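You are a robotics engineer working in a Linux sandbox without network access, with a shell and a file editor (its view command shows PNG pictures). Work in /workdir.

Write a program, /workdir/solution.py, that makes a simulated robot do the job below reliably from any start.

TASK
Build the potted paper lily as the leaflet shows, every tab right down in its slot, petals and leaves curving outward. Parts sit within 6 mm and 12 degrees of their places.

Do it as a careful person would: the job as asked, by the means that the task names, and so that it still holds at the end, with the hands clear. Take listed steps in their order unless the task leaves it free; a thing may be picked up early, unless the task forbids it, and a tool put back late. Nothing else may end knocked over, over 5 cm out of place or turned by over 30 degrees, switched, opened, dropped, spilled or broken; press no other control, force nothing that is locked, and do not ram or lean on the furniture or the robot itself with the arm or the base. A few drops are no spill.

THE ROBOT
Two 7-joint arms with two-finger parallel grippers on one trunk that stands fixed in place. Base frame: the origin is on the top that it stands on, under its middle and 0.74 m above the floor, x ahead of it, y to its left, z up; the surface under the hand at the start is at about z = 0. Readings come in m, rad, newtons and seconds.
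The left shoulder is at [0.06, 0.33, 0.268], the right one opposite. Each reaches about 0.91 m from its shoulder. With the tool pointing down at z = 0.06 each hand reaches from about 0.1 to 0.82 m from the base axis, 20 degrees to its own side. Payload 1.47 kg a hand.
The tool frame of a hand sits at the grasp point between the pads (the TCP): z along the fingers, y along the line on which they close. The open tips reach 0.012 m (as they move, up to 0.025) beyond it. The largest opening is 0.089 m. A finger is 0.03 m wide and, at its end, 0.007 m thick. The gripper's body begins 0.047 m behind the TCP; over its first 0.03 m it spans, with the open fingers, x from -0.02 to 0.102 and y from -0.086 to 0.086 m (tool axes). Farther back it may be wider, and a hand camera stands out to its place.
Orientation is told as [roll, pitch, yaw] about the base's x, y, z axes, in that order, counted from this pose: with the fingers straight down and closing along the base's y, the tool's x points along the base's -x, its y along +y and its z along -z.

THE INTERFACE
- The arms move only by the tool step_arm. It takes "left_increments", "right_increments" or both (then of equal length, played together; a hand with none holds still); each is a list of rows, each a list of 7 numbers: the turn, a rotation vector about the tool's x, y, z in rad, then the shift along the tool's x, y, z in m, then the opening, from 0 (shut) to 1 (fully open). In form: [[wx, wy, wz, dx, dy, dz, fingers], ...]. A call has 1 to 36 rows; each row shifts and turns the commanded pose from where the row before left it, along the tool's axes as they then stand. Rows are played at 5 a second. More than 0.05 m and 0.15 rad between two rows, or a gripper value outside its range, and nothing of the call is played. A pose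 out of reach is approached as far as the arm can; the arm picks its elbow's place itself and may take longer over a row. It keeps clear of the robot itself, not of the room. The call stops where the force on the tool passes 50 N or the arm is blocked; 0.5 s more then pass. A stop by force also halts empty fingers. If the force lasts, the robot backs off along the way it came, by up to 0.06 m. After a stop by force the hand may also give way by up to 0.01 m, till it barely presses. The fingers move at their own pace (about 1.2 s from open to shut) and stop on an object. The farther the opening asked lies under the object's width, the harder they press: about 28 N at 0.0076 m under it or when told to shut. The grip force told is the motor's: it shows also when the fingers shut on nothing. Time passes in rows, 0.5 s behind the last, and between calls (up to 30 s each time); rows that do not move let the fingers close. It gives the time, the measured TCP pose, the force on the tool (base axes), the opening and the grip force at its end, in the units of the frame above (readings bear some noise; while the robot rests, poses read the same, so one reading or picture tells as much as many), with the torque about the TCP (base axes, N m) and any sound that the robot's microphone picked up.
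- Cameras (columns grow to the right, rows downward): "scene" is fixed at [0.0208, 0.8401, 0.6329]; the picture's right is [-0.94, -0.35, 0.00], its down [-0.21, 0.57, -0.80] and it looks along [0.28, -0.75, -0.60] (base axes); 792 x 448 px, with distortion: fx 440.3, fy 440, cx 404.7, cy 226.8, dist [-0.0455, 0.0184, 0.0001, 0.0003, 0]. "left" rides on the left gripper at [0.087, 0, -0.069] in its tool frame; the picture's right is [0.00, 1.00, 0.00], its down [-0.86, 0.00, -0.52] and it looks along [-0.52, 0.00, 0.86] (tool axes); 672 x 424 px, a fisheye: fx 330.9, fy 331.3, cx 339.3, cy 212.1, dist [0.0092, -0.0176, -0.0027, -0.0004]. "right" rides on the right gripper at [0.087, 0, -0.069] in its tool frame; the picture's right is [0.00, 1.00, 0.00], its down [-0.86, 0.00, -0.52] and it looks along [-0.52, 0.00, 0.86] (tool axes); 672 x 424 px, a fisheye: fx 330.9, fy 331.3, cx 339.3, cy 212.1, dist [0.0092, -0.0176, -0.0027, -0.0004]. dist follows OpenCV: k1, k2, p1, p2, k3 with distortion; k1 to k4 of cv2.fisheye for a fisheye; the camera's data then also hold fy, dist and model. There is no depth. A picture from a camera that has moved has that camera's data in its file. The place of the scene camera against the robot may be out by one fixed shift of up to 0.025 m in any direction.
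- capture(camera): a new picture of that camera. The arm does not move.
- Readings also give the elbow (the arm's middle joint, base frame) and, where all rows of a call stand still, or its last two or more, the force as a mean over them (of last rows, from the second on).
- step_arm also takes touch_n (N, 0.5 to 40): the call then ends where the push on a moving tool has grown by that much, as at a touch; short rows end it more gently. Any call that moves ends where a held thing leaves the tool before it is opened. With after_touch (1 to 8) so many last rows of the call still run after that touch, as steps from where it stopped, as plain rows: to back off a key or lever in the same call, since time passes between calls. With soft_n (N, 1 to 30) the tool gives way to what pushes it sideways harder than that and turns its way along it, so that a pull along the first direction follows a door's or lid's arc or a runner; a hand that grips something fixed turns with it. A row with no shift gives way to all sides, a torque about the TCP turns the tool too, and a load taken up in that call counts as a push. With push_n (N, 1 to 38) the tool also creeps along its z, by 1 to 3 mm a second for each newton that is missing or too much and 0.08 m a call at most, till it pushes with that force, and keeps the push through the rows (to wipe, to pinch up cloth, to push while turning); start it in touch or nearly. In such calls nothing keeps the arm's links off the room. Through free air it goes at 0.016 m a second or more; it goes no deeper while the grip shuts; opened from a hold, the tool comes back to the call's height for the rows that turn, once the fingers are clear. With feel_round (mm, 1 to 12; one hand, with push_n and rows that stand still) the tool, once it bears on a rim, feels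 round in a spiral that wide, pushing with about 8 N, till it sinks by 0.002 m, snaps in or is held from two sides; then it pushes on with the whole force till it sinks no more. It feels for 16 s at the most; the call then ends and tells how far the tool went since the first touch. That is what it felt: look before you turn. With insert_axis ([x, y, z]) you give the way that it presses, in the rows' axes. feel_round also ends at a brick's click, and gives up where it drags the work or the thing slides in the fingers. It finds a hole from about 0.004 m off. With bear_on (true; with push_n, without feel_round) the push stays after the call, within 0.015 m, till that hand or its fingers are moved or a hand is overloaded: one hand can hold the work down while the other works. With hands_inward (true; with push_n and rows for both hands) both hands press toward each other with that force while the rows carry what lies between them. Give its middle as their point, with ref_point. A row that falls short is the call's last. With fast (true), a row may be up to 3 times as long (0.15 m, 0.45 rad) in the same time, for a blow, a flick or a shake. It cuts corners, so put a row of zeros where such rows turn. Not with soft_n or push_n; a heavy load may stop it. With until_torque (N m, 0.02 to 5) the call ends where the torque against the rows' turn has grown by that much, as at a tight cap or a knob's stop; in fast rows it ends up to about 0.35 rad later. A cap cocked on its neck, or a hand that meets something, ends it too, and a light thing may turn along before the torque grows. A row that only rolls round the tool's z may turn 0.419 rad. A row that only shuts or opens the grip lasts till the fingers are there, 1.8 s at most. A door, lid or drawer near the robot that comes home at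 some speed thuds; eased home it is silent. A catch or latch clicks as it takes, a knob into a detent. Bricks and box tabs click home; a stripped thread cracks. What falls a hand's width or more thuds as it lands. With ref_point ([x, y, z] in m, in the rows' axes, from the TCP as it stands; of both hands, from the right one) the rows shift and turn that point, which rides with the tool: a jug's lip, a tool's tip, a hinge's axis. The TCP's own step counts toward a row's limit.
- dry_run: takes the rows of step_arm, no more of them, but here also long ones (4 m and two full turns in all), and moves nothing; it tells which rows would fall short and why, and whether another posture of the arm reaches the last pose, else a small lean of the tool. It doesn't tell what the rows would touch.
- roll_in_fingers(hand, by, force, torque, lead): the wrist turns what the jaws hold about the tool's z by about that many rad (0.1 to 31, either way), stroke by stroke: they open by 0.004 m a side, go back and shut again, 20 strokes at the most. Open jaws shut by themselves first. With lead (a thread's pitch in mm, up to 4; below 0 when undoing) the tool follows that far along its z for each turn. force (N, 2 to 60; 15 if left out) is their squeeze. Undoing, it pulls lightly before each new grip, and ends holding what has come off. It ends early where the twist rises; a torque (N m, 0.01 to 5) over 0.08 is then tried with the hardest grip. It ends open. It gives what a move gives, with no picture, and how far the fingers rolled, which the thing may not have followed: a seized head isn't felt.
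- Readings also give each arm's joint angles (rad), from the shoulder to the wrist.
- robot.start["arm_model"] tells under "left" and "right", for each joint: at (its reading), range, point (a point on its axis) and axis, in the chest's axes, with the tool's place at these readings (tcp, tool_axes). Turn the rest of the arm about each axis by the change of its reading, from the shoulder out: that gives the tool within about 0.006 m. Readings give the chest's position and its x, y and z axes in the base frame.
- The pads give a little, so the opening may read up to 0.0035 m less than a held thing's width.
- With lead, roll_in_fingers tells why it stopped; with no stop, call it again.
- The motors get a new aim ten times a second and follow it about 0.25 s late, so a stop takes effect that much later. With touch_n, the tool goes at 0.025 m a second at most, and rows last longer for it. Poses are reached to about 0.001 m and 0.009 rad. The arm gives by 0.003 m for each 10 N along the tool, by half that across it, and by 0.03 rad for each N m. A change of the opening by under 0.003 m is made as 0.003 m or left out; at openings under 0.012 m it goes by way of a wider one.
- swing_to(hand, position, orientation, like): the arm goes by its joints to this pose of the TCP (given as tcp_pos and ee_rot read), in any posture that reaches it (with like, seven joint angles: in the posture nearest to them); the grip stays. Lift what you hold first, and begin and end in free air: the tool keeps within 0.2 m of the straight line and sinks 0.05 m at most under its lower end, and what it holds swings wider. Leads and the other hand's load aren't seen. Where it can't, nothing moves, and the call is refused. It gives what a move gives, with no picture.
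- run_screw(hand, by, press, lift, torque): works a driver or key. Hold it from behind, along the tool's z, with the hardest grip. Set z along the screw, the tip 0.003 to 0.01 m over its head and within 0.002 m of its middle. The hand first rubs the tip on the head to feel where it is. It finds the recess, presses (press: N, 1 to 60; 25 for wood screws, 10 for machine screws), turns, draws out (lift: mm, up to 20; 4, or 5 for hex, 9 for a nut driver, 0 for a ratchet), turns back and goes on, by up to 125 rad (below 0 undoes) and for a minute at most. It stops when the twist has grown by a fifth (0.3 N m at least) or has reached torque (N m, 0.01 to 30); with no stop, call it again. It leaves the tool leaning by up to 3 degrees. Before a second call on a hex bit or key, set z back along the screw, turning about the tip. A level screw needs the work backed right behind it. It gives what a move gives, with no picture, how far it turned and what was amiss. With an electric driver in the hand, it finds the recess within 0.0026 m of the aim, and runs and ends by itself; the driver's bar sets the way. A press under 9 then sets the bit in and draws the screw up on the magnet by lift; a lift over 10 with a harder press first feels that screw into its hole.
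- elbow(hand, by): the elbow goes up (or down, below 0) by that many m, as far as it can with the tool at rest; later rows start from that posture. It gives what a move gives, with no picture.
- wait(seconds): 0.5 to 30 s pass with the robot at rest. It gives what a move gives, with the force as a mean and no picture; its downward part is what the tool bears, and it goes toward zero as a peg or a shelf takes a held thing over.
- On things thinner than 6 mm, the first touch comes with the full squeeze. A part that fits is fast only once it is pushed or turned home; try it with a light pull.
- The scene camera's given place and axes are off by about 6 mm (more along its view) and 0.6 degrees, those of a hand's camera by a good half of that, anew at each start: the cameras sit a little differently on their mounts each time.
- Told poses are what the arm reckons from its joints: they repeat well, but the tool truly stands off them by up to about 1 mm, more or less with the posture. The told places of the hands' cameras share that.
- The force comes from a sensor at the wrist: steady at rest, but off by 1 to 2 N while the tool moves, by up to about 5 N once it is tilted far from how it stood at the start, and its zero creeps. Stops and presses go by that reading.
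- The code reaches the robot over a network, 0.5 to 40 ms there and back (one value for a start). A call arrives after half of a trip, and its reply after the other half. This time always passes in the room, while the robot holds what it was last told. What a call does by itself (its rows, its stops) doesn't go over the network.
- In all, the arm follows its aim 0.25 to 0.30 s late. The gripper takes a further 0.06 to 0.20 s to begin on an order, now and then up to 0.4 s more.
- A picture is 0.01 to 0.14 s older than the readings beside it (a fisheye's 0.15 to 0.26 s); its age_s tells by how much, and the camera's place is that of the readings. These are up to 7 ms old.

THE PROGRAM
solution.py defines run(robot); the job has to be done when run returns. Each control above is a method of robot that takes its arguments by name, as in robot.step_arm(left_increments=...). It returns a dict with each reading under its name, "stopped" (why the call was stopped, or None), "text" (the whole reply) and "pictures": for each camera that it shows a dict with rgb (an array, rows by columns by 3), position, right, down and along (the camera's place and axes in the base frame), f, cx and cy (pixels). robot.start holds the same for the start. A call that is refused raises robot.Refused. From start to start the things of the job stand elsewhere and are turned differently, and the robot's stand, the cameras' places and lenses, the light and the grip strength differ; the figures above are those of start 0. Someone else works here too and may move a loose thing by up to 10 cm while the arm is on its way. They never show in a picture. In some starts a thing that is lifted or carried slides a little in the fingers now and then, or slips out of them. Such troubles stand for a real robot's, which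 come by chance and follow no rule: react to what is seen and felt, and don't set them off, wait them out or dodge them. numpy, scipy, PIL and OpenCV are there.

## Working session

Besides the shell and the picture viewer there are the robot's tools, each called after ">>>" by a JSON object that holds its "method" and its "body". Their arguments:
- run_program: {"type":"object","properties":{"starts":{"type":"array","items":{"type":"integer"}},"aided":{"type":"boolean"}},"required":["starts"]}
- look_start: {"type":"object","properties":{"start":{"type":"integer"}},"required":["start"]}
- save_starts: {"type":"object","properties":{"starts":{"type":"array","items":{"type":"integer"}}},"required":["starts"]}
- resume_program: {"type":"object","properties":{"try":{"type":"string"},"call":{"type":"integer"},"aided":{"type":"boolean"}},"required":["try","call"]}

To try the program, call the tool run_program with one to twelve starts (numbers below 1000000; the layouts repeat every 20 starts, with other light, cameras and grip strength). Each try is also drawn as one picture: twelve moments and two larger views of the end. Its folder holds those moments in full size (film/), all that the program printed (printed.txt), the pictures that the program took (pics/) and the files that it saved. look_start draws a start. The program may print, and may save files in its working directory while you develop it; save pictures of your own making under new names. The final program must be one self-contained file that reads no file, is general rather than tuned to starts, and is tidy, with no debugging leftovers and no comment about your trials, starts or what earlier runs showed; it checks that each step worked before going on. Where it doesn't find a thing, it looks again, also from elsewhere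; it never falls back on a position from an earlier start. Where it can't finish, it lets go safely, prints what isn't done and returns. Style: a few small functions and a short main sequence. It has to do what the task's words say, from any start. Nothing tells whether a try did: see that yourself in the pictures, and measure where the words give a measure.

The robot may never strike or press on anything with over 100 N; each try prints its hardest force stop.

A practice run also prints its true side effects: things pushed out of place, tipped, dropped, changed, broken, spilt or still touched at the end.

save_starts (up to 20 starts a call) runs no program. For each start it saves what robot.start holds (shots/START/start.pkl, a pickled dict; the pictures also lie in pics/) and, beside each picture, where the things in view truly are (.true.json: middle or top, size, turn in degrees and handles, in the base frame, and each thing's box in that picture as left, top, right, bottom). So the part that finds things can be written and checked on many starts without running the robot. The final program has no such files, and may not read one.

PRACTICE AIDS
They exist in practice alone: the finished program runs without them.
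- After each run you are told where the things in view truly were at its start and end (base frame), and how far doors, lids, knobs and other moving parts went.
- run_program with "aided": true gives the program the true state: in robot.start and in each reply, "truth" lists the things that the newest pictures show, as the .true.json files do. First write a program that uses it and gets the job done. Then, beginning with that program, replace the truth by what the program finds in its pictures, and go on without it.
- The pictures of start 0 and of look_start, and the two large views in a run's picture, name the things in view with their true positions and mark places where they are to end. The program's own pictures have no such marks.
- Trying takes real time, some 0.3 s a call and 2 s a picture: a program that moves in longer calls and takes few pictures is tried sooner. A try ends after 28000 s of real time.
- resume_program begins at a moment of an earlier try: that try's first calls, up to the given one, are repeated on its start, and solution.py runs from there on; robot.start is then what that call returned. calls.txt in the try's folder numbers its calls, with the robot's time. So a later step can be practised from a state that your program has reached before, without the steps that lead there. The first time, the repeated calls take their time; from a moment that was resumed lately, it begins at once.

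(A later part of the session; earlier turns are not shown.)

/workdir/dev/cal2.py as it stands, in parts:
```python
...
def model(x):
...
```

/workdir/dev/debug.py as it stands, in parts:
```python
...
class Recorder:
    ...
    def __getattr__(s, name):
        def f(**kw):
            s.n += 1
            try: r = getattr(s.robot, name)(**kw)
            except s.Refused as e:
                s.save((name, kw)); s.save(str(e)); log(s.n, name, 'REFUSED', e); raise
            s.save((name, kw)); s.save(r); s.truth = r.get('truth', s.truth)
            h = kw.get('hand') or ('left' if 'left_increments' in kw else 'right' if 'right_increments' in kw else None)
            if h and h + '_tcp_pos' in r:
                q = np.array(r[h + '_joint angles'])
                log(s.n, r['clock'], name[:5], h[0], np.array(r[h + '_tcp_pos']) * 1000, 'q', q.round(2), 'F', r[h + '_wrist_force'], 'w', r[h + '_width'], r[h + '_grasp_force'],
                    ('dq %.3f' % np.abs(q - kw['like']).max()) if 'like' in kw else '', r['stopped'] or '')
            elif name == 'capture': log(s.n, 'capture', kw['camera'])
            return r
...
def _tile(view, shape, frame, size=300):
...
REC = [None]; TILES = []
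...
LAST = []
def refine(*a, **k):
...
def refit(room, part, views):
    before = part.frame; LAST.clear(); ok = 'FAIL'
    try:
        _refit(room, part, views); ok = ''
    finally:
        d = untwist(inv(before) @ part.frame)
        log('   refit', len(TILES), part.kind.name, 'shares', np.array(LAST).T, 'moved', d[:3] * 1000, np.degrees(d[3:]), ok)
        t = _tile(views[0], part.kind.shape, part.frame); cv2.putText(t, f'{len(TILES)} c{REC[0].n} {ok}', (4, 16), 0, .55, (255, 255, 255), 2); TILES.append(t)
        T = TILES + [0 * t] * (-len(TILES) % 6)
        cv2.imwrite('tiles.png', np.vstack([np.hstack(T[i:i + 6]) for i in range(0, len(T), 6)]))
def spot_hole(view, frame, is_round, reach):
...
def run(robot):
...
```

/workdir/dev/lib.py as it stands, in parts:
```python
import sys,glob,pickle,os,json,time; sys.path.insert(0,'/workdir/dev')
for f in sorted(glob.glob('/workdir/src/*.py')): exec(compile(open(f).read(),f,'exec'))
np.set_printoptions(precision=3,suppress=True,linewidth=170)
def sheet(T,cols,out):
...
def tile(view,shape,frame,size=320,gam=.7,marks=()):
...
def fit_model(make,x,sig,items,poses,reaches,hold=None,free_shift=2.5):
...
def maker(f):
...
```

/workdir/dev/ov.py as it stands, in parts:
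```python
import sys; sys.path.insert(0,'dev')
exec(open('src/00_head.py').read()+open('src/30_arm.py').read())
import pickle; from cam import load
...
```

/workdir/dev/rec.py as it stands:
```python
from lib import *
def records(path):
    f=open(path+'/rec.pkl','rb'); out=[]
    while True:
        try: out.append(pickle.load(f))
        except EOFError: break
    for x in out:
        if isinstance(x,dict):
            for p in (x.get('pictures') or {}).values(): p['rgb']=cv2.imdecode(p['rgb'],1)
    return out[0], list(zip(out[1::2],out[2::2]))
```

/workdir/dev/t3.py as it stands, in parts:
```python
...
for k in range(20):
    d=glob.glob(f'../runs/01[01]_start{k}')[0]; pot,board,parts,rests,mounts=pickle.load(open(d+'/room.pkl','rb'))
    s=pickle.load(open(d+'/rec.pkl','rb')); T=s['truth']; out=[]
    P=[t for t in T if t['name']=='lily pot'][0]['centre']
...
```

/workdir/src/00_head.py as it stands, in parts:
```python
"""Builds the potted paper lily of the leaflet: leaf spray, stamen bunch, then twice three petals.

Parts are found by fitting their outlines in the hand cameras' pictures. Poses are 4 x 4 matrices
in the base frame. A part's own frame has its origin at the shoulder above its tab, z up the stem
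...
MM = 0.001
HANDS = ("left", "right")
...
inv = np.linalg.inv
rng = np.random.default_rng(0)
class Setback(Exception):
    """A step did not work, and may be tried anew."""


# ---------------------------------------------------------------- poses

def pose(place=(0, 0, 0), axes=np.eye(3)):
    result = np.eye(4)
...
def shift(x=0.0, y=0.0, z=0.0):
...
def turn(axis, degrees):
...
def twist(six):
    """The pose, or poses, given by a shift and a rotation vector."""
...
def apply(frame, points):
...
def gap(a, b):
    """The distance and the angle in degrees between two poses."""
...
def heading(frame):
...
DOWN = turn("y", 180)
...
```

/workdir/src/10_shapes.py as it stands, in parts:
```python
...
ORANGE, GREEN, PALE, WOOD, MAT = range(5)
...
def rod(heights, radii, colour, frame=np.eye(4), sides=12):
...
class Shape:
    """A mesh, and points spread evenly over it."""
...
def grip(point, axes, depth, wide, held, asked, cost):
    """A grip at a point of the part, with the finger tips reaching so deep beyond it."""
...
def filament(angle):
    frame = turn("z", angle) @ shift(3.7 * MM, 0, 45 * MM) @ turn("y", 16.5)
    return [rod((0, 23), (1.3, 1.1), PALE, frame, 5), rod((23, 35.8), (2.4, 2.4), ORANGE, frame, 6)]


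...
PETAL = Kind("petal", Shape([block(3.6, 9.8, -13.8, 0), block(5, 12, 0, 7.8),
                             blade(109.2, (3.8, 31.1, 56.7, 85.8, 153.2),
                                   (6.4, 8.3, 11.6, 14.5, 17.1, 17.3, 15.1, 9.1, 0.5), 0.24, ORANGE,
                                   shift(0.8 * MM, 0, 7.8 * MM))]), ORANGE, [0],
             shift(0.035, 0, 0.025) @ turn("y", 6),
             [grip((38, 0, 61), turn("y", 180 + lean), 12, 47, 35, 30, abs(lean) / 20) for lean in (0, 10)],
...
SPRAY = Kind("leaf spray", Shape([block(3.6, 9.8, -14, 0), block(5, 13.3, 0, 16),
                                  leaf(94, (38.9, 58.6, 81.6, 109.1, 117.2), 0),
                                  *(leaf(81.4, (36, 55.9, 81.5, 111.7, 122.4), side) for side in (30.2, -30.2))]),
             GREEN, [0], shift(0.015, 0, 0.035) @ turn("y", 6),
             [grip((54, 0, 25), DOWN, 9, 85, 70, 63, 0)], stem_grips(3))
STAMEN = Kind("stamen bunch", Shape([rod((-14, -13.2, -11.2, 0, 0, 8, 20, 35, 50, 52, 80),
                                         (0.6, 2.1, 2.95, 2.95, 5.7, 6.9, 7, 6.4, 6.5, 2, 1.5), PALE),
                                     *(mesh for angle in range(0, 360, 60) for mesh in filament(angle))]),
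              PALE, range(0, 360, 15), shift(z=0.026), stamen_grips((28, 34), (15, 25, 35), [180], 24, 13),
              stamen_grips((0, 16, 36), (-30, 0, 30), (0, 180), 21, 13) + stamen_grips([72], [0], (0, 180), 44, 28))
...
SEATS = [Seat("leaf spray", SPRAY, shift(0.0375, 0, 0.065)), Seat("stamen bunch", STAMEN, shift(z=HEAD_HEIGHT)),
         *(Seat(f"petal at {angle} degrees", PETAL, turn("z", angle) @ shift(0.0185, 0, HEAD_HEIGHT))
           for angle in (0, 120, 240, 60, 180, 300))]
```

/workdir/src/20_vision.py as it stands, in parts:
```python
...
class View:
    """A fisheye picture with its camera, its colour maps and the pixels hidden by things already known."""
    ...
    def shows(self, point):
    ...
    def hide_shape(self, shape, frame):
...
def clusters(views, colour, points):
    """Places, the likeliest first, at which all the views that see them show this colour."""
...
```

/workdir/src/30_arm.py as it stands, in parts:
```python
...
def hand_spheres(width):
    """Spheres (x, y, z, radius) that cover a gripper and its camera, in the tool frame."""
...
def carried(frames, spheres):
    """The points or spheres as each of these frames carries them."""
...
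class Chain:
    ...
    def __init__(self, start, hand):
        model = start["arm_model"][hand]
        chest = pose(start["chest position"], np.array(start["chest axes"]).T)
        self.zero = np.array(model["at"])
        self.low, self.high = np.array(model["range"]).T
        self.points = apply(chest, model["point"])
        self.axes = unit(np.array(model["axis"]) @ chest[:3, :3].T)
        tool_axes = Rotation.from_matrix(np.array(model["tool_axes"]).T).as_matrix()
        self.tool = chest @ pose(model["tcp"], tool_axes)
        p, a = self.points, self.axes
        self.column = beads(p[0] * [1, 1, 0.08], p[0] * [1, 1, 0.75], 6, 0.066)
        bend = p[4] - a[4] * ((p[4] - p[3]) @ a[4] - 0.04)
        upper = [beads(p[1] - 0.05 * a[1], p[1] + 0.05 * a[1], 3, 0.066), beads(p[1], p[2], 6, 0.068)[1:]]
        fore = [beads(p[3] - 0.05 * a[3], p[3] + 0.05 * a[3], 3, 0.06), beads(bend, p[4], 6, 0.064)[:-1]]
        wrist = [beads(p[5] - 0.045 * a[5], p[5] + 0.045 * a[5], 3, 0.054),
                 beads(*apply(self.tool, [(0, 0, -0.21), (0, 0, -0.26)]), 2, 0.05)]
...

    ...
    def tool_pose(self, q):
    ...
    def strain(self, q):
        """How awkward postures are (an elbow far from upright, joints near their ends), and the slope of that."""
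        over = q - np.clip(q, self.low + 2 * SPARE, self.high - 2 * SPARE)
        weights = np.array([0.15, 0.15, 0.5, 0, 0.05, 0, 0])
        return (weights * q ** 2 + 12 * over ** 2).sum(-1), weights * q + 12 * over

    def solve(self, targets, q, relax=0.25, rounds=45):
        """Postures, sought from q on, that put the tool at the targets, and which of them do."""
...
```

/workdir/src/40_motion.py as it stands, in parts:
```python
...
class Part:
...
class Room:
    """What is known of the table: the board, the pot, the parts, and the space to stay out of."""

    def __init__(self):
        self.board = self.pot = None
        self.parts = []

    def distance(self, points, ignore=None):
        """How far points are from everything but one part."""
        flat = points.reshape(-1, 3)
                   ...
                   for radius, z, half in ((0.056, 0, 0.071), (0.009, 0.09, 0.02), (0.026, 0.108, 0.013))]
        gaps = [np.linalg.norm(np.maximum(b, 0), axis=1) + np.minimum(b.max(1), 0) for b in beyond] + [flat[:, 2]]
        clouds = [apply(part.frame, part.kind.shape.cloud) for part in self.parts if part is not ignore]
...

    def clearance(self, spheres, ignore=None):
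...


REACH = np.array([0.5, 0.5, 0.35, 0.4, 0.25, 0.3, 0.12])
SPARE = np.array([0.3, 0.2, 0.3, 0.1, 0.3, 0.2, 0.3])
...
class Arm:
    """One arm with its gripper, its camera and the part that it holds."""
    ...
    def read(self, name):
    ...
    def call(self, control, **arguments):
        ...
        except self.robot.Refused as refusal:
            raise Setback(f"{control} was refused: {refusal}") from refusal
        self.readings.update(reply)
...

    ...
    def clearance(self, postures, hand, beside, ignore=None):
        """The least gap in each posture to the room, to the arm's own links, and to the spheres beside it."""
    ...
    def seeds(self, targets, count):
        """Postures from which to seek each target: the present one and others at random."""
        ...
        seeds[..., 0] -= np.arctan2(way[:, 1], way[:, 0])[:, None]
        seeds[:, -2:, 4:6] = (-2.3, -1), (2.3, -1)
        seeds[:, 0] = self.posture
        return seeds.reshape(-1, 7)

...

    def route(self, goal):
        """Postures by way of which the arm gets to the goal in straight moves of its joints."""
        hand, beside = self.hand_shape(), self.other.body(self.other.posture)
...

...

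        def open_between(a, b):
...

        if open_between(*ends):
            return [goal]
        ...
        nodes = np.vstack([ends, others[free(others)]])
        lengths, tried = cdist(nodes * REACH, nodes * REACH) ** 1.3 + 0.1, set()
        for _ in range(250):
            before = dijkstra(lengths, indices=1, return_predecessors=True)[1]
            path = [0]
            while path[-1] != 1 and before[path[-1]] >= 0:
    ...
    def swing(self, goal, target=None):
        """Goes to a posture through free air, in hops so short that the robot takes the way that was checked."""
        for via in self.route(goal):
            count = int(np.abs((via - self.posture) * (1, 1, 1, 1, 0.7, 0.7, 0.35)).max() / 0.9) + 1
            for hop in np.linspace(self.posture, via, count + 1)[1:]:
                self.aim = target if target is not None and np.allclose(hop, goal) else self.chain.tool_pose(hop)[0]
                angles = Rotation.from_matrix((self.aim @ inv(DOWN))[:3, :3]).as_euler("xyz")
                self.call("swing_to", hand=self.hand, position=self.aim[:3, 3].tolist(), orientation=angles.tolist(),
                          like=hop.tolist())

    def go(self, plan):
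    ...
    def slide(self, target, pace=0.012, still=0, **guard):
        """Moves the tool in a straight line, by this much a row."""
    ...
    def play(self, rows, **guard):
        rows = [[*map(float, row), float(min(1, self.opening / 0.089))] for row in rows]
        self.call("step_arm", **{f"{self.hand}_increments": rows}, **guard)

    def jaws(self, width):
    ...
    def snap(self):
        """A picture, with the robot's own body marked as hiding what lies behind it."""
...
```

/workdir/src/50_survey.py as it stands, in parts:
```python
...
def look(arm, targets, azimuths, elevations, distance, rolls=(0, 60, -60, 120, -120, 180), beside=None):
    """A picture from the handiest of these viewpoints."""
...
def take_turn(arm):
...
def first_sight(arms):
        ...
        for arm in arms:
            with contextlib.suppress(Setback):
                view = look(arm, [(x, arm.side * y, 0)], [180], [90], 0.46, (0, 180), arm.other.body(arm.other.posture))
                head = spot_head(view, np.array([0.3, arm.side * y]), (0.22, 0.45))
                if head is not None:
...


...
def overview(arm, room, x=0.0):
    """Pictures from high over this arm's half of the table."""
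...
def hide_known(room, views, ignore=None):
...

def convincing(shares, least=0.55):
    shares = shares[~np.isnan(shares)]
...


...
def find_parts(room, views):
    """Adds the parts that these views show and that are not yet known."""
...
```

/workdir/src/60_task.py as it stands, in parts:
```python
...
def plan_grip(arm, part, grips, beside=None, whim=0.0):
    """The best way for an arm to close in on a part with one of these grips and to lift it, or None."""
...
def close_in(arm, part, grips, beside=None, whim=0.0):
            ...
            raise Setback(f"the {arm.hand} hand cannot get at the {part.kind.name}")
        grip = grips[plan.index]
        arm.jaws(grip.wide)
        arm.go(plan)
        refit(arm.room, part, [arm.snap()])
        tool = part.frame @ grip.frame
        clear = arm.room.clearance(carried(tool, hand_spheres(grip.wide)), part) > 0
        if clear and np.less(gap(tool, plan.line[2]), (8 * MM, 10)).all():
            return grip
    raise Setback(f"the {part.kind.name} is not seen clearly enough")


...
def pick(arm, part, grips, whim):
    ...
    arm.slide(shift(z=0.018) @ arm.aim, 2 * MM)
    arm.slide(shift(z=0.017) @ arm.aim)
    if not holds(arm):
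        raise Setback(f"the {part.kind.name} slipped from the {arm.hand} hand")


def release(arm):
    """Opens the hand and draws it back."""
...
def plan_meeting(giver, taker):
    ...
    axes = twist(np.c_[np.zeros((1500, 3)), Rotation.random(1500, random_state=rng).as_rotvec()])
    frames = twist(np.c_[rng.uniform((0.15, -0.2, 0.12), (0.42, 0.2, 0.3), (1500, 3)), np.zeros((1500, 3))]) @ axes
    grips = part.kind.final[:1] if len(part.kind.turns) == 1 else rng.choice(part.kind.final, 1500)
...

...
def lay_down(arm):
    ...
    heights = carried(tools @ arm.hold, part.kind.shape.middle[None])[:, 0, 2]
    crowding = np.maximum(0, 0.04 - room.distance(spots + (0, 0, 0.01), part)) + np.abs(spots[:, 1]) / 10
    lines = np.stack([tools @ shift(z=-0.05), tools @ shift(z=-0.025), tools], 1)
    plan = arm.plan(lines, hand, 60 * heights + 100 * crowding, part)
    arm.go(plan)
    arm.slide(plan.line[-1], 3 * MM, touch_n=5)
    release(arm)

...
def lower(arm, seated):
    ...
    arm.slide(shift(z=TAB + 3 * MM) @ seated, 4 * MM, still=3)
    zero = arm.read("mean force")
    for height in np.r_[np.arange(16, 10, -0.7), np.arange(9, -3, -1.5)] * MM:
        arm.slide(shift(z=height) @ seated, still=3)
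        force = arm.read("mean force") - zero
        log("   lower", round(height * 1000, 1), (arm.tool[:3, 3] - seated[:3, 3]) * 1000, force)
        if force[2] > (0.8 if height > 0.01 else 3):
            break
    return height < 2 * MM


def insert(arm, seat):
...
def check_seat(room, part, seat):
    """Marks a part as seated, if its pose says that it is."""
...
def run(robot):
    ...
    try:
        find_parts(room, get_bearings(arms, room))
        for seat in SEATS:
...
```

```bash
cd /workdir/dev && cat > t4.py <<'E'
from rec import *
K={k.name:k for k in (PETAL,SPRAY,STAMEN)}
def load(k):
    d=glob.glob(f'../runs/01[01]_start{k}')[0]; pot,board,parts,rests,mounts=pickle.load(open(d+'/room.pkl','rb'))
    s,R=records(d); views=[]
    class F: start=s
    rd=dict(s); room=Room(); arms=L,Rr=[Arm(F,rd,room,h) for h in HANDS]; L.other,Rr.other=Rr,L
    room.pot,room.board=pot,board
    for a,m,r in zip(arms,mounts,rests): a.mount,a.rest=m,r
    for (name,kw),r in R:
        if isinstance(r,str): continue
        rd.update(r)
        if name=='capture':
            a=arms[HANDS.index(kw['camera'])]; a.call=lambda *x,**k: r
            views.append(a.snap())
    return room,views[1:],[Part(K[n],f) for n,f in parts],s['truth'],arms
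if __name__=='__main__':
    _r=recognise; T=[]
    def recognise(shape,views,place,like=None):
        f,sh=_r(shape,views,place,like); print(len(views),place,sh,apply(f,shape.middle))
        if np.nanmin(np.r_[sh,1])<.6 or np.nanmedian(sh)<.7: T.extend([tile(v,shape,f,220) for v in views]+[np.zeros((220,220,3),np.uint8)]*(4-len(views)))
        return f,sh
    import lib; lib.recognise=recognise
    for k in map(int,sys.argv[1:]):
        room,views,parts,truth,arms=load(k); print(k); find_parts(room,views)
    sheet(T,8,'../view/a.png')
E
python3 t4.py 3 10 2; grep swing ../runs/010_start10/log.txt | cut -c1-110 | tail -18
```

```text
3
4 [0.455 0.18  0.025] [0.848 0.158 0.775 0.279] [0.457 0.19  0.021]
4 [0.406 0.021 0.03 ] [0.08  0.133 0.044 0.129] [0.422 0.015 0.003]
2 [0.491 0.082 0.13 ] [0.25  0.227] [0.495 0.091 0.139]
4 [0.464 0.14  0.016] [0.317 0.374 0.136 0.204] [0.463 0.156 0.018]
4 [ 0.078 -0.142  0.015] [0.128 0.114 0.069 0.085] [ 0.075 -0.139  0.018]
4 [ 0.415 -0.006  0.044] [0.963 0.298 0.876 0.87 ] [ 0.409 -0.003  0.05 ]
4 [ 0.3   -0.057  0.077] [0.778 0.96  0.837 0.932] [ 0.289 -0.055  0.065]
4 [0.297 0.405 0.079] [0.86  0.949 0.795 0.509] [0.289 0.405 0.066]
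4 [0.221 0.251 0.023] [0.835 0.77  0.907 0.862] [0.21  0.246 0.018]
4 [ 0.101 -0.188  0.021] [0.859 0.84  0.736 0.618] [ 0.096 -0.183  0.014]
4 [ 0.137 -0.015  0.024] [0.925 0.771 0.577 0.738] [0.131 0.001 0.014]
4 [0.195 0.538 0.023] [0.868 0.877 0.747 0.785] [0.201 0.565 0.014]
10
4 [ 0.491 -0.086  0.024] [0.937 0.811 0.848 0.558] [ 0.491 -0.095  0.021]
4 [ 0.412 -0.155  0.051] [0.91  0.905 0.817 0.925] [ 0.41  -0.153  0.051]
4 [ 0.299 -0.141  0.077] [0.8   0.696 0.902 0.831] [ 0.291 -0.135  0.066]
4 [ 0.304 -0.208  0.082] [0.92  0.923 0.8   0.909] [ 0.29  -0.205  0.067]
4 [0.302 0.189 0.077] [0.731 0.849 0.809 0.719] [0.291 0.185 0.065]
4 [0.305 0.258 0.077] [0.913 0.936 0.941 0.778] [0.291 0.254 0.066]
4 [ 0.3   -0.282  0.074] [0.974 0.868 0.963 0.823] [ 0.29  -0.275  0.067]
3 [ 0.517 -0.073  0.105] [0.337 0.247 0.377] [ 0.565 -0.082  0.077]
4 [0.215 0.394 0.025] [0.729 0.949 0.911 0.932] [0.221 0.429 0.014]
2
4 [0.319 0.112 0.028] [0.857 0.858 0.73  0.119] [0.321 0.13  0.019]
4 [ 0.362 -0.256  0.05 ] [0.91  0.888 0.812 0.92 ] [ 0.36  -0.252  0.05 ]
4 [ 0.25  -0.24   0.078] [0.803 0.877 0.773 0.792] [ 0.241 -0.235  0.066]
4 [ 0.253 -0.306  0.08 ] [0.81  0.924 0.932 0.761] [ 0.241 -0.305  0.066]
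4 [0.253 0.087 0.08 ] [0.873 0.856 0.467 0.752] [0.239 0.084 0.067]
2 [ 0.463 -0.124  0.124] [0.215 0.222] [ 0.476 -0.123  0.104]
4 [0.253 0.305 0.025] [0.817 0.616 0.949 0.918] [0.25  0.31  0.019]
4 [ 0.245 -0.378  0.073] [0.87  1.    0.796 0.826] [ 0.241 -0.375  0.067]
3 [ 0.431 -0.084  0.173] [0.2   0.19  0.217] [ 0.432 -0.093  0.15 ]
1 [0.01  0.125 0.02 ] [0.506] [0.004 0.152 0.023]
3 [0.451 0.01  0.186] [0.171 0.419 0.253] [0.457 0.011 0.187]
2 [ 0.476 -0.136  0.079] [0.33  0.209] [ 0.508 -0.146  0.067]
2 [-0.09  -0.064  0.056] [0.245 0.043] [-0.1   -0.045  0.054]
2 [ 0.466 -0.082  0.179] [0.348 0.418] [ 0.464 -0.093  0.162]
1 2.6 swing l [266.6 196.4 387.4] q [ 0.79 -1.   -0.08  2.4  -0.14  1.48 -0.9 ] F [-0.4, 0.6, -0.1] w 0.0888 0
2 5.0 swing l [240.8 199.7 356. ] q [ 0.46 -1.34  0.29  2.66 -0.02  1.34  0.6 ] F [-0.4, 0.6, 0.0] w 0.0888 0.
5 9.3 swing r [ 270.1 -371.9  360. ] q [-0.13 -0.89 -0.04  2.35 -0.03  1.68 -1.72] F [0.1, 0.3, 0.3] w 0.0888 
6 12.2 swing l [273.9 429.  315.3] q [-0.26 -0.5   0.13  2.27 -0.27  1.8   2.46] F [1.0, -0.5, 0.1] w 0.0888 0
9 14.8 swing l [285.5 274.1 316.2] q [ 0.28 -0.7   0.27  2.4  -0.26  1.65  2.04] F [0.3, -0.5, -0.2] w 0.0888 
10 16.2 swing l [206.2 148.8 315.3] q [ 0.85 -0.91  0.38  2.54 -0.25  1.5   1.63] F [-0.4, -0.1, -0.2] w 0.088
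13 19.1 swing l [320.4  25.3 180.6] q [ 0.64 -0.16  0.19  2.35  0.11  0.97  1.19] F [0.2, 0.1, 0.3] w 0.0888 0
16 22.4 swing l [323.6  50.5 222.1] q [ 0.56 -0.32  0.22  2.39  0.13  1.02  2.36] F [0.1, 0.3, 0.4] w 0.0888 0
19 26.3 swing l [291.3  28.  170.9] q [ 0.8  -0.31  0.32  2.59 -0.54  0.79  0.76] F [-0.7, 0.4, -0.2] w 0.0888
22 29.3 swing l [383.3 270.5 278.9] q [ 0.28 -0.58  0.11  2.46 -0.3   1.22  0.61] F [0.2, -0.2, 0.1] w 0.0888 
23 30.7 swing l [270.1 428.3 359.8] q [-0.22 -0.84 -0.12  2.33 -0.09  1.64  0.48] F [0.1, 0.0, 0.0] w 0.0888 0
24 32.1 swing r [ 207.3 -411.2  316. ] q [-0.71 -1.33 -0.3   2.72  0.24  1.61 -1.3 ] F [-0.4, 0.1, 0.3] w 0.08
27 35.5 swing r [ 277.2 -310.5  332.4] q [-0.23 -0.88 -0.09  2.47  0.34  1.65 -1.8 ] F [-0.2, 0.1, 0.4] w 0.08
28 37.6 swing r [ 273.7 -132.1  315.5] q [ 0.26 -0.42  0.1   2.22  0.45  1.7  -2.3 ] F [0.3, 0.1, 0.1] w 0.088
31 40.4 swing r [363.   -7.5 154.3] q [ 0.3   0.28  0.18  2.04  0.71  1.34 -1.87] F [-0.2, -0.1, -0.3] w 0.088
34 43.1 swing r [321.9  28.9 224.3] q [ 0.54 -0.08  0.34  2.13  0.15  1.1  -1.72] F [0.2, -0.1, 0.0] w 0.0888 
37 46.9 swing r [ 346.9 -103.5  114. ] q [ 0.27 -0.32  0.22  2.96 -0.91 -0.1  -0.59] F [1.1, 0.0, 2.8] w 0.088
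38 49.4 swing r [310.3 -25.2 147.5] q [ 0.22  0.07  0.22  3.   -0.76 -0.92 -0.6 ] F [-0.5, 0.0, 0.4] w 0.0888 
```

```bash
cd /workdir/dev && cat > t5.py <<'E'
from t4 import *
def hand_views(d):
    s,R=records(d); out=[]
    return s,R
s,R=records('../runs/009_start0'); ims=[r['pictures'][kw['camera']]['rgb'] for (n,kw),r in R if n=='capture']
idx=[i+1 for i,((n,kw),r) in enumerate(R) if n=='capture']; print(idx)
T=[]
for c,box in ((79,(250,60,430,330)),(88,(250,154,430,424)),(111,(250,60,430,330))):
    im=ims[idx.index(c)][:,:,::-1]; x0,y0,x1,y1=box
    T.append(cv2.resize((255*(im[y0:y1,x0:x1]/255.)**.6).astype(np.uint8),None,fx=3,fy=3,interpolation=cv2.INTER_CUBIC))
sheet(T,3,'../view/a.png')
E
python3 t5.py
```

```text
[4, 9, 13, 16, 19, 22, 27, 30, 33, 36, 39, 43, 51, 74, 79, 88, 111, 117, 129, 145, 149, 154, 157, 162, 171, 194, 199, 205]
```

View /workdir/view/a.png

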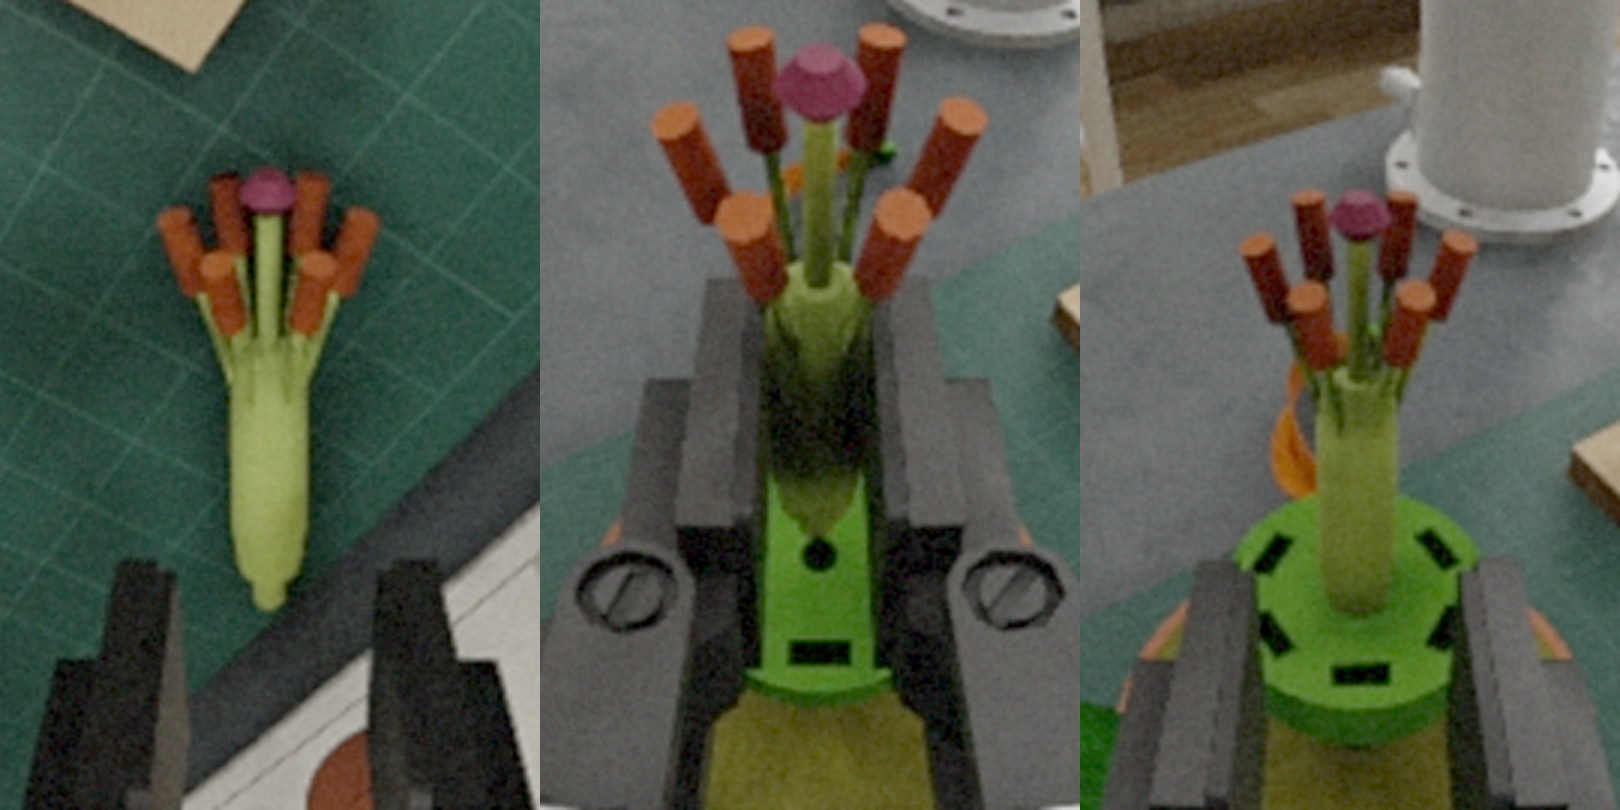

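```bash
cd /workdir/dev && cat > t6.py <<'E'
from t4 import *
items=[];poses=[]
for k in (0,4,5,6,8,12,13,14,15,17,18):
    room,views,parts,truth,arms=load(k); p=[p for p in parts if p.kind is STAMEN][0]
    vs=sorted([v for v in views if v.shows(p.middle)],key=lambda v:np.linalg.norm(v.eye-p.middle))[:4]
    f,sh=refine(STAMEN.shape,p.frame,vs); vs=[v for v,s in zip(vs,sh) if s>.7 and np.linalg.norm(v.eye-p.middle)<.33]
    if len(vs)>1: items+=[(v,len(poses)) for v in vs]; poses.append(f)
s,R=records('../runs/009_start0'); mount=pickle.load(open('../runs/011_start0/room.pkl','rb'))[4][1]
v=View(R[78][1]['pictures']['right'],mount); f,sh=recognise(STAMEN.shape,[v],np.array([.472,.183,.019])); print(sh)
items+=[(v,len(poses))]*3; poses.append(f); print(len(items),len(poses))
def meshes(x):
    sh,r0,r8,r20,r35,top,fr,fz,fa,fl,al,ar,ft=x
    def fil(a):
        F=turn('z',a)@shift(fr*MM,0,fz*MM)@turn('y',fa); return [rod((0,fl),(ft,ft*.85),PALE,F,5),rod((fl,fl+al),(ar,ar),ORANGE,F,6)]
    return [rod((-14,-13.2,-11.2,sh,sh,8,20,35,top,top+2,78),(.6,2.1,2.95,2.95,r0,r8,r20,r35,r35,2,1.5),PALE),*(m for a in range(0,360,60) for m in fil(a))]
x=np.array([0,5.7,6.9,7,6.4,50,3.7,45,16.5,23,12.8,2.4,1.3]); sig=np.array([1,1,1,1,1,2,1,2,3,2,2,.5,.3])
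x,P,_=fit_model(maker(meshes),x,sig,items,poses,(3,2,2,1.5)); print(x)
S=Shape(meshes(x)); sheet([tile(v,S,P[k],300) for v,k in items[-8:-2]],6,'../view/a.png')
E
python3 t6.py
```

```text
[0.825]
13 6
points 2112 median 0.25618052600818175 bias [0.] shifts [ 0.2  0.1 -0.1 -0.2  0.5  0.4  0.6  0.4  0.1  0.1 -0.4 -0.   0.1 -0.1 -0.1  0.   0.  -0.   0.1  0.  -0.  -0.  -0.  -0.  -0.  -0. ]
[ 0.613  5.998  6.75   6.842  6.405 48.325  3.312 39.341 14.742 28.228 12.578  2.342  1.163]
```

```bash
cd /workdir && python3 - <<'P'
def sub(f,*pairs):
    s=open(f).read()
    for a,b in zip(pairs[::2],pairs[1::2]):
        assert s.count(a)==1,(f,a,s.count(a)); s=s.replace(a,b)
    open(f,'w').write(s)
open('dev/sub.py','w').write('''def sub(f,*pairs):
    f='/workdir/'+f; s=open(f).read()
    for a,b in zip(pairs[::2],pairs[1::2]):
        assert s.count(a)==1,(f,a,s.count(a)); s=s.replace(a,b)
    open(f,'w').write(s)
''')
sub('src/10_shapes.py','shift(3.7 * MM, 0, 45 * MM) @ turn("y", 16.5)','shift(3.3 * MM, 0, 38.4 * MM) @ turn("y", 14.7)',
 'rod((0, 23), (1.3, 1.1), PALE, frame, 5), rod((23, 35.8), (2.4, 2.4), ORANGE, frame, 6)','rod((0, 28.2), (1.2, 1), PALE, frame, 5), rod((28.2, 40.8), (2.35, 2.35), ORANGE, frame, 6)',
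 '(-14, -13.2, -11.2, 0, 0, 8, 20, 35, 50, 52, 80)','(-14.5, -13.8, -12, 0, 0, 7, 19, 34, 47.5, 49.5, 78)',
 '(0.6, 2.1, 2.95, 2.95, 5.7, 6.9, 7, 6.4, 6.5, 2, 1.5)','(0.6, 2.1, 2.95, 2.95, 6, 6.75, 6.85, 6.4, 6.4, 2, 1.5)','shift(z=0.026)','shift(z=0.032)')
sub('src/00_head.py','''    """A step did not work, and may be tried anew."""
''','''    """A step did not work, and may be tried anew."""


class Refusal(Setback):
    """The robot refused a call, and nothing moved."""
''')
sub('src/30_arm.py','''        self.low, self.high = np.array(model["range"]).T
''','''        self.low, self.high = np.array(model["range"]).T
        self.low[5] = 0.05  # The wrist is never flipped over.
''','''        over = q - np.clip(q, self.low + 2 * SPARE, self.high - 2 * SPARE)
        weights = np.array([0.15, 0.15, 0.5, 0, 0.05, 0, 0])
        return (weights * q ** 2 + 12 * over ** 2).sum(-1), weights * q + 12 * over''','''        over = q - np.clip(q, self.low + 2 * SPARE, self.high - 2 * SPARE)
        weights, bent = np.array([0.15, 0.15, 0.5, 0, 0.05, 0, 0]), np.maximum(q[..., 3] - 2.5, 0)
        return (weights * q ** 2 + 12 * over ** 2).sum(-1) + 5 * bent ** 2, weights * q + 12 * over''')
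sub('src/40_motion.py','''        seeds[:, -2:, 4:6] = (-2.3, -1), (2.3, -1)
''','','raise Setback(f"{control} was refused','raise Refusal(f"{control} was refused',
'''        self.parts = []
''','''        self.parts = []
        self.floor = 0.1
''','+ [flat[:, 2]]','+ [flat[:, 2] - self.floor]',
'''    """What is known of the table: the board, the pot, the parts, and the space to stay out of."""
''','''    """What is known of the table: the board, the pot, the parts, and the space to stay out of.

    While the parts are not known, all that is lower than the floor is taken to be in the way.
    """
''',
'''    def route(self, goal):
        """Postures by way of which the arm gets to the goal in straight moves of its joints."""''','''    def route(self, goal, detour):
        """Postures by way of which the arm gets to the goal in straight moves of its joints."""''',
'        if open_between(*ends):','        if not detour and open_between(*ends):',
'''** 1.3 + 0.1, set()
''','''** 1.3 + 0.1, set()
        lengths *= rng.uniform(1, 1 + detour, lengths.shape)
        lengths[0, 1] = lengths[1, 0] = np.inf
''',
'''        for via in self.route(goal):
            count = int(np.abs((via - self.posture) * (1, 1, 1, 1, 0.7, 0.7, 0.35)).max() / 0.9) + 1
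            for hop in np.linspace(self.posture, via, count + 1)[1:]:
                self.aim = target if target is not None and np.allclose(hop, goal) else self.chain.tool_pose(hop)[0]
                angles = Rotation.from_matrix((self.aim @ inv(DOWN))[:3, :3]).as_euler("xyz")
                self.call("swing_to", hand=self.hand, position=self.aim[:3, 3].tolist(), orientation=angles.tolist(),
                          like=hop.tolist())
''','''        for detour in range(4):
            with contextlib.suppress(Refusal):
                for via in self.route(goal, detour):
                    count = int(np.abs((via - self.posture) * (1, 1, 1, 1, 0.7, 0.7, 0.35)).max() / 0.9) + 1
                    for posture in np.linspace(self.posture, via, count + 1)[1:]:
                        self.hop(posture, target if np.allclose(posture, goal) else None)
                return
        raise Setback(f"the {self.hand} arm is refused every way")

    def hop(self, posture, target):
        target = self.chain.tool_pose(posture)[0] if target is None else target
        angles = Rotation.from_matrix((target @ inv(DOWN))[:3, :3]).as_euler("xyz")
        self.call("swing_to", hand=self.hand, position=target[:3, 3].tolist(), orientation=angles.tolist(),
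                  like=posture.tolist())
        self.aim = target
''')
s=open('src/50_survey.py').read()
s=s[:s.index('def convincing')]+'''def merit(shares):
    """How well a shape fits the better half of the views; others may show it hidden by things not yet known."""
    shares = np.sort(shares[~np.isnan(shares)])
    return shares[len(shares) // 2:].mean() if len(shares) else 0


def best_fit(trials):
    """The pose from the first of these fits that is good, else from the best one; None if that is poor, too."""
    fits = []
    for trial in trials:
        frame, shares = trial()
        fits.append((merit(shares), frame))
        if merit(shares) > 0.78:
            break
    score, frame = max(fits, key=lambda fit: fit[0])
    return frame if score > 0.6 else None


def refit(room, part, views):
    """Sets a part's pose by pictures that should show it about where it is thought to be."""
    hide_known(room, views, part)
    shape = part.kind.shape
    frame = best_fit([lambda: refine(shape, part.frame, views), lambda: recognise(shape, views, part.middle, part.frame)])
    if frame is None:
        raise Setback(f"the {part.kind.name} is not where it should be")
    part.frame = frame


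def find_parts(room, views):
    """Adds the parts that these views show and that are not yet known; gives places that deserve a closer look."""
    hide_known(room, views)
    grid = apply(room.board, np.mgrid[-0.37:0.22:0.008, -0.7:0.68:0.008, 0.006:0.2:0.008].reshape(3, -1).T)
    grid = grid[(grid[:, 2] < 0.1) | (np.linalg.norm(grid[:, :2] - room.pot[:2, 3], axis=1) < 0.11)]
    unclear = []
    for kind in (STAMEN, SPRAY, PETAL):
        failed = [np.full(3, np.inf)]
        while len(failed) < 8 and sum(part.kind is kind for part in room.parts) < sum(s.kind is kind for s in SEATS):
            place = next((p for p in clusters(views, kind.colour, grid) if cdist([p], failed).min() > 0.02), None)
            if place is None:
                unclear += failed[1:]
                break
            showing = sorted((view for view in views if view.shows(place)), key=lambda v: np.linalg.norm(v.eye - place))
            frame = best_fit([functools.partial(recognise, kind.shape, showing[:4], place)] * 2)
            if frame is None:
                failed.append(place)
                continue
            room.parts.append(Part(kind, frame))
            for view in views:
                view.hide_shape(kind.shape, frame)
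        else:
            unclear += failed[1:] * (len(failed) == 8)
    return unclear


def survey(arms, room, views=()):
    """Looks anew for the parts that are not in the pot, from ever more places while some are missing."""
    room.parts, room.floor = [part for part in room.parts if part.seat], 0.1
    views = list(views) or [view for arm in arms for view in overview(take_turn(arm), room)]
    unclear = find_parts(room, views)
    for x in (-0.1, 0.1):
        if len(room.parts) == len(SEATS):
            break
        for arm in arms:
            views += overview(take_turn(arm), room, x)
            for place in [place for place in unclear if place[1] * arm.side > 0][:3]:
                with contextlib.suppress(Setback):
                    views.append(look(arm, [place], range(0, 360, 60), (60, 75), 0.27))
        unclear = find_parts(room, views)
    room.floor = 0
'''
open('src/50_survey.py','w').write(s)
sub('src/60_task.py','''        grip = grips[plan.index]
        arm.jaws(grip.wide)
        arm.go(plan)
        refit(arm.room, part, [arm.snap()])
        tool = part.frame @ grip.frame
        clear = arm.room.clearance(carried(tool, hand_spheres(grip.wide)), part) > 0
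        if clear and np.less(gap(tool, plan.line[2]), (8 * MM, 10)).all():
            return grip
''','''        arm.jaws(grips[plan.index].wide)
        arm.go(plan)
        refit(arm.room, part, [arm.snap()])
        near = [grip for grip in grips if np.less(gap(part.frame @ grip.frame, plan.line[2]), (0.015, 16)).all()]
        plan = near and plan_grip(arm, part, near, beside)
        if plan and np.abs(plan.posture - arm.posture).max() < 0.5:
            return near[plan.index]
''','''    tool = part.frame @ grip.frame
    arm.slide(tool @ shift(z=-0.04))
''','''    tool, arm.opening = part.frame @ grip.frame, grip.wide
    arm.slide(tool @ shift(z=-0.045))
    arm.slide(tool @ shift(z=-0.03))
''','''    arm.slide(shift(z=0.017) @ arm.aim)
''','''    arm.slide(shift(z=0.012) @ arm.aim)
''',
'(0.15, -0.2, 0.12), (0.42, 0.2, 0.3)','(0.15, -0.3, 0.12), (0.45, 0.3, 0.3)',
'''    crowding = np.maximum(0, 0.04 - room.distance(spots + (0, 0, 0.01), part)) + np.abs(spots[:, 1]) / 10
''','''    footprints = carried(frames, part.kind.shape.dots[::4]) * (1, 1, 0) + (0, 0, 0.06)
    crowding = np.maximum(0, 0.05 - room.distance(footprints, part).min(1)) + np.abs(spots[:, 1]) / 10
''','''    arm.slide(plan.line[-1], 3 * MM, touch_n=5)
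    release(arm)''','''    with contextlib.suppress(Setback):
        arm.slide(plan.line[-1], 3 * MM, touch_n=4)
    release(arm)''',
'''    zero = arm.read("mean force")
    for height in np.r_[np.arange(16, 10, -0.7), np.arange(9, -3, -1.5)] * MM:
        arm.slide(shift(z=height) @ seated, still=3)
        force = arm.read("mean force") - zero
        log("   lower", round(height * 1000, 1), (arm.tool[:3, 3] - seated[:3, 3]) * 1000, force)
        if force[2] > (0.8 if height > 0.01 else 3):
            break
    return height < 2 * MM
''','''    zero, aside = arm.read("mean force"), np.zeros(2)
    for height in np.r_[np.arange(15.5, 10, -0.8), np.arange(9, 3, -1.5), np.arange(2.5, -5, -1)] * MM:
        arm.slide(shift(*aside, height) @ seated, still=3)
        force = arm.read("mean force") - zero
        log("   lower", round(height * 1000, 1), (arm.tool[:3, 3] - seated[:3, 3]) * 1000, force)
        if force[2] > (1 if height > 0.01 and arm.load.kind is not STAMEN else 2.5):
            break
        aside += np.clip(0.15 * force[:2] * (np.abs(force[:2]) > 0.5), -0.4, 0.4) * MM
    return height < 3 * MM
''','''    refit(arm.room, part, [arm.snap()])
    check_seat(arm.room, part, seat)
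''','''    views, around = [arm.snap()], heading(arm.room.pot @ seat.frame)
    with contextlib.suppress(Setback):
        views.append(look(arm, [part.frame[:3, 3] + (0, 0, 0.03)], np.add(around, (-90, -60, 60, 90)), (40, 50), 0.19))
    refit(arm.room, part, views)
    check_seat(arm.room, part, seat)
''','find_parts(room, get_bearings(arms, room))','survey(arms, room, get_bearings(arms, room))')
sub('dev/debug.py',"np.array(LAST).T,","np.array(LAST).ravel(), 'truth', truth_error(part),",
"        t = _tile(views[0], part.kind.shape, part.frame); cv2.putText(t, f'{len(TILES)} c{REC[0].n} {ok}', (4, 16), 0, .55, (255, 255, 255), 2); TILES.append(t)\n        T = TILES + [0 * t] * (-len(TILES) % 6)\n        cv2.imwrite('tiles.png', np.vstack([np.hstack(T[i:i + 6]) for i in range(0, len(T), 6)]))",
"""        for v in views:
            t = _tile(v, part.kind.shape, part.frame, 220); cv2.putText(t, f'{len(TILES)} c{REC[0].n} {ok}', (4, 16), 0, .5, (255, 255, 255), 2); TILES.append(t)
        T = TILES + [0 * t] * (-len(TILES) % 8)
        cv2.imwrite('tiles.png', np.vstack([np.hstack(T[i:i + 8]) for i in range(0, len(T), 8)]))
def truth_error(part):
    v = part.kind.shape.vertices; c = apply(part.frame, (v.min(0) + v.max(0)) / 2 if part.kind is not STAMEN else (0, 0, .0355))
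    T = [t for t in REC[0].truth if part.kind.name in t['name']]
    if not T: return None
    t = min(T, key=lambda t: np.linalg.norm(t['centre'] - c))
    return ((c - t['centre']) * 1000).round(1), round(np.degrees(np.arccos(part.frame[2, 2])) - t['tilt'], 1)""")
P
cat > dev/fake.py <<'E'
"""Kinematic stand-in for the robot with perfect sight: checks that every layout can be planned."""
import sys,glob,pickle,time,traceback; sys.path.insert(0,'/workdir/dev')
for f in sorted(glob.glob('/workdir/src/*.py')): exec(compile(open(f).read(),f,'exec'))
np.set_printoptions(precision=2,suppress=True,linewidth=170)
VERB='-v' in sys.argv
def log(*a):
    if VERB and 'lower' not in a[0]: print(*a)
K={k.name:k for k in (PETAL,SPRAY,STAMEN)}
class Fake:
    class Refused(Exception): pass
    def __init__(s,start): s.start=start; s.swings=0; s.low=1; s.travel=0
    def reply(s,a,q,T,w):
        return {a.hand+'_joint angles':q,a.hand+'_tcp_pos':T[:3,3],a.hand+'_ee_rot':Rotation.from_matrix((T@inv(DOWN))[:3,:3]).as_euler('xyz'),a.hand+'_width':w,a.hand+'_mean force':np.zeros(3),'stopped':None}
    def swing_to(s,hand,position,orientation,like):
        a=s.arms[hand]; s.swings+=1; s.travel+=np.linalg.norm((like-a.posture)*REACH)
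        if VERB: print('  swing',hand,np.array(position),np.array(like))
        return s.reply(a,np.array(like),pose(position,Rotation.from_euler('xyz',orientation).as_matrix())@DOWN,a.width)
    def step_arm(s,**kw):
        hand='left' if 'left_increments' in kw else 'right'; a=s.arms[hand]; q=a.posture; T=a.tool
        for row in kw[hand+'_increments']:
            assert np.linalg.norm(row[:3])<.15 and np.linalg.norm(row[3:6])<.05 and 0<=row[6]<=1,row
            T=T@twist(np.r_[row[3:6],row[:3]])
        assert len(kw[hand+'_increments'])<=36
        q,ok=a.chain.solve(T[None],q[None],0,10); q=q[0]
        if not ok[0] or (np.minimum(q-a.chain.low,a.chain.high-q)<.05).any(): print('   slide trouble',q)
        w=row[6]*.089
        if w<1e-4: w=.005 if s.kind is not STAMEN else .013
        elif abs(w-.03)<1e-4: w=.034
        elif abs(w-.063)<1e-4: w=.07
        return s.reply(a,q,T,w)
def refit(room,part,views):
    F.kind=part.kind
    part.frame=part.frame@twist(rng.normal(0,1,6)*np.repeat([.5*MM,.015],3))
def spot_hole(*a): return None
def lower(arm,seated): arm.slide(seated); return True
def survey(arms,room,views=()):
    if not room.parts: room.parts=[Part(K[n],f) for n,f in parts]
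    room.floor=0
def get_bearings(arms,room):
    F.arms={a.hand:a for a in arms}; room.pot,room.board=pot,board; room.floor=0
    for a,r in zip(arms,rests): a.rest=r; F_.update(a=a); a.readings.update(F.reply(a,r,a.chain.tool_pose(r)[0],.089)); a.aim=a.tool
F_={}
Arm.snap=lambda s:None
for k in [int(x) for x in sys.argv[1:] if x!='-v'] or range(20):
    d=glob.glob(f'/workdir/runs/01[01]_start{k}')[0]; pot,board,parts,rests,mounts=pickle.load(open(d+'/room.pkl','rb'))
    if k==3: parts.append(('stamen bunch',shift(.457,.19,.02)@turn('z',101)@turn('y',84)@shift(*-STAMEN.shape.middle)))
    F=Fake(pickle.load(open(d+'/rec.pkl','rb'))); t=time.time(); print('== start',k); run(F); print('   swings',F.swings,'travel %.1f'%F.travel,'time %.0f'%(time.time()-t),flush=True)
E
export OMP_NUM_THREADS=1 OPENBLAS_NUM_THREADS=1; (python3 dev/fake.py 0 1 2 3 4 5 6 7 8 9 > view/f1.txt 2>&1 & python3 dev/fake.py 10 11 12 13 14 15 16 17 18 19 > view/f2.txt 2>&1; wait); cat view/f1.txt view/f2.txt
```

```text
Still running in the background as job /tmp/bash_jobs.1000/13f6118b477c (pid 3016).
```

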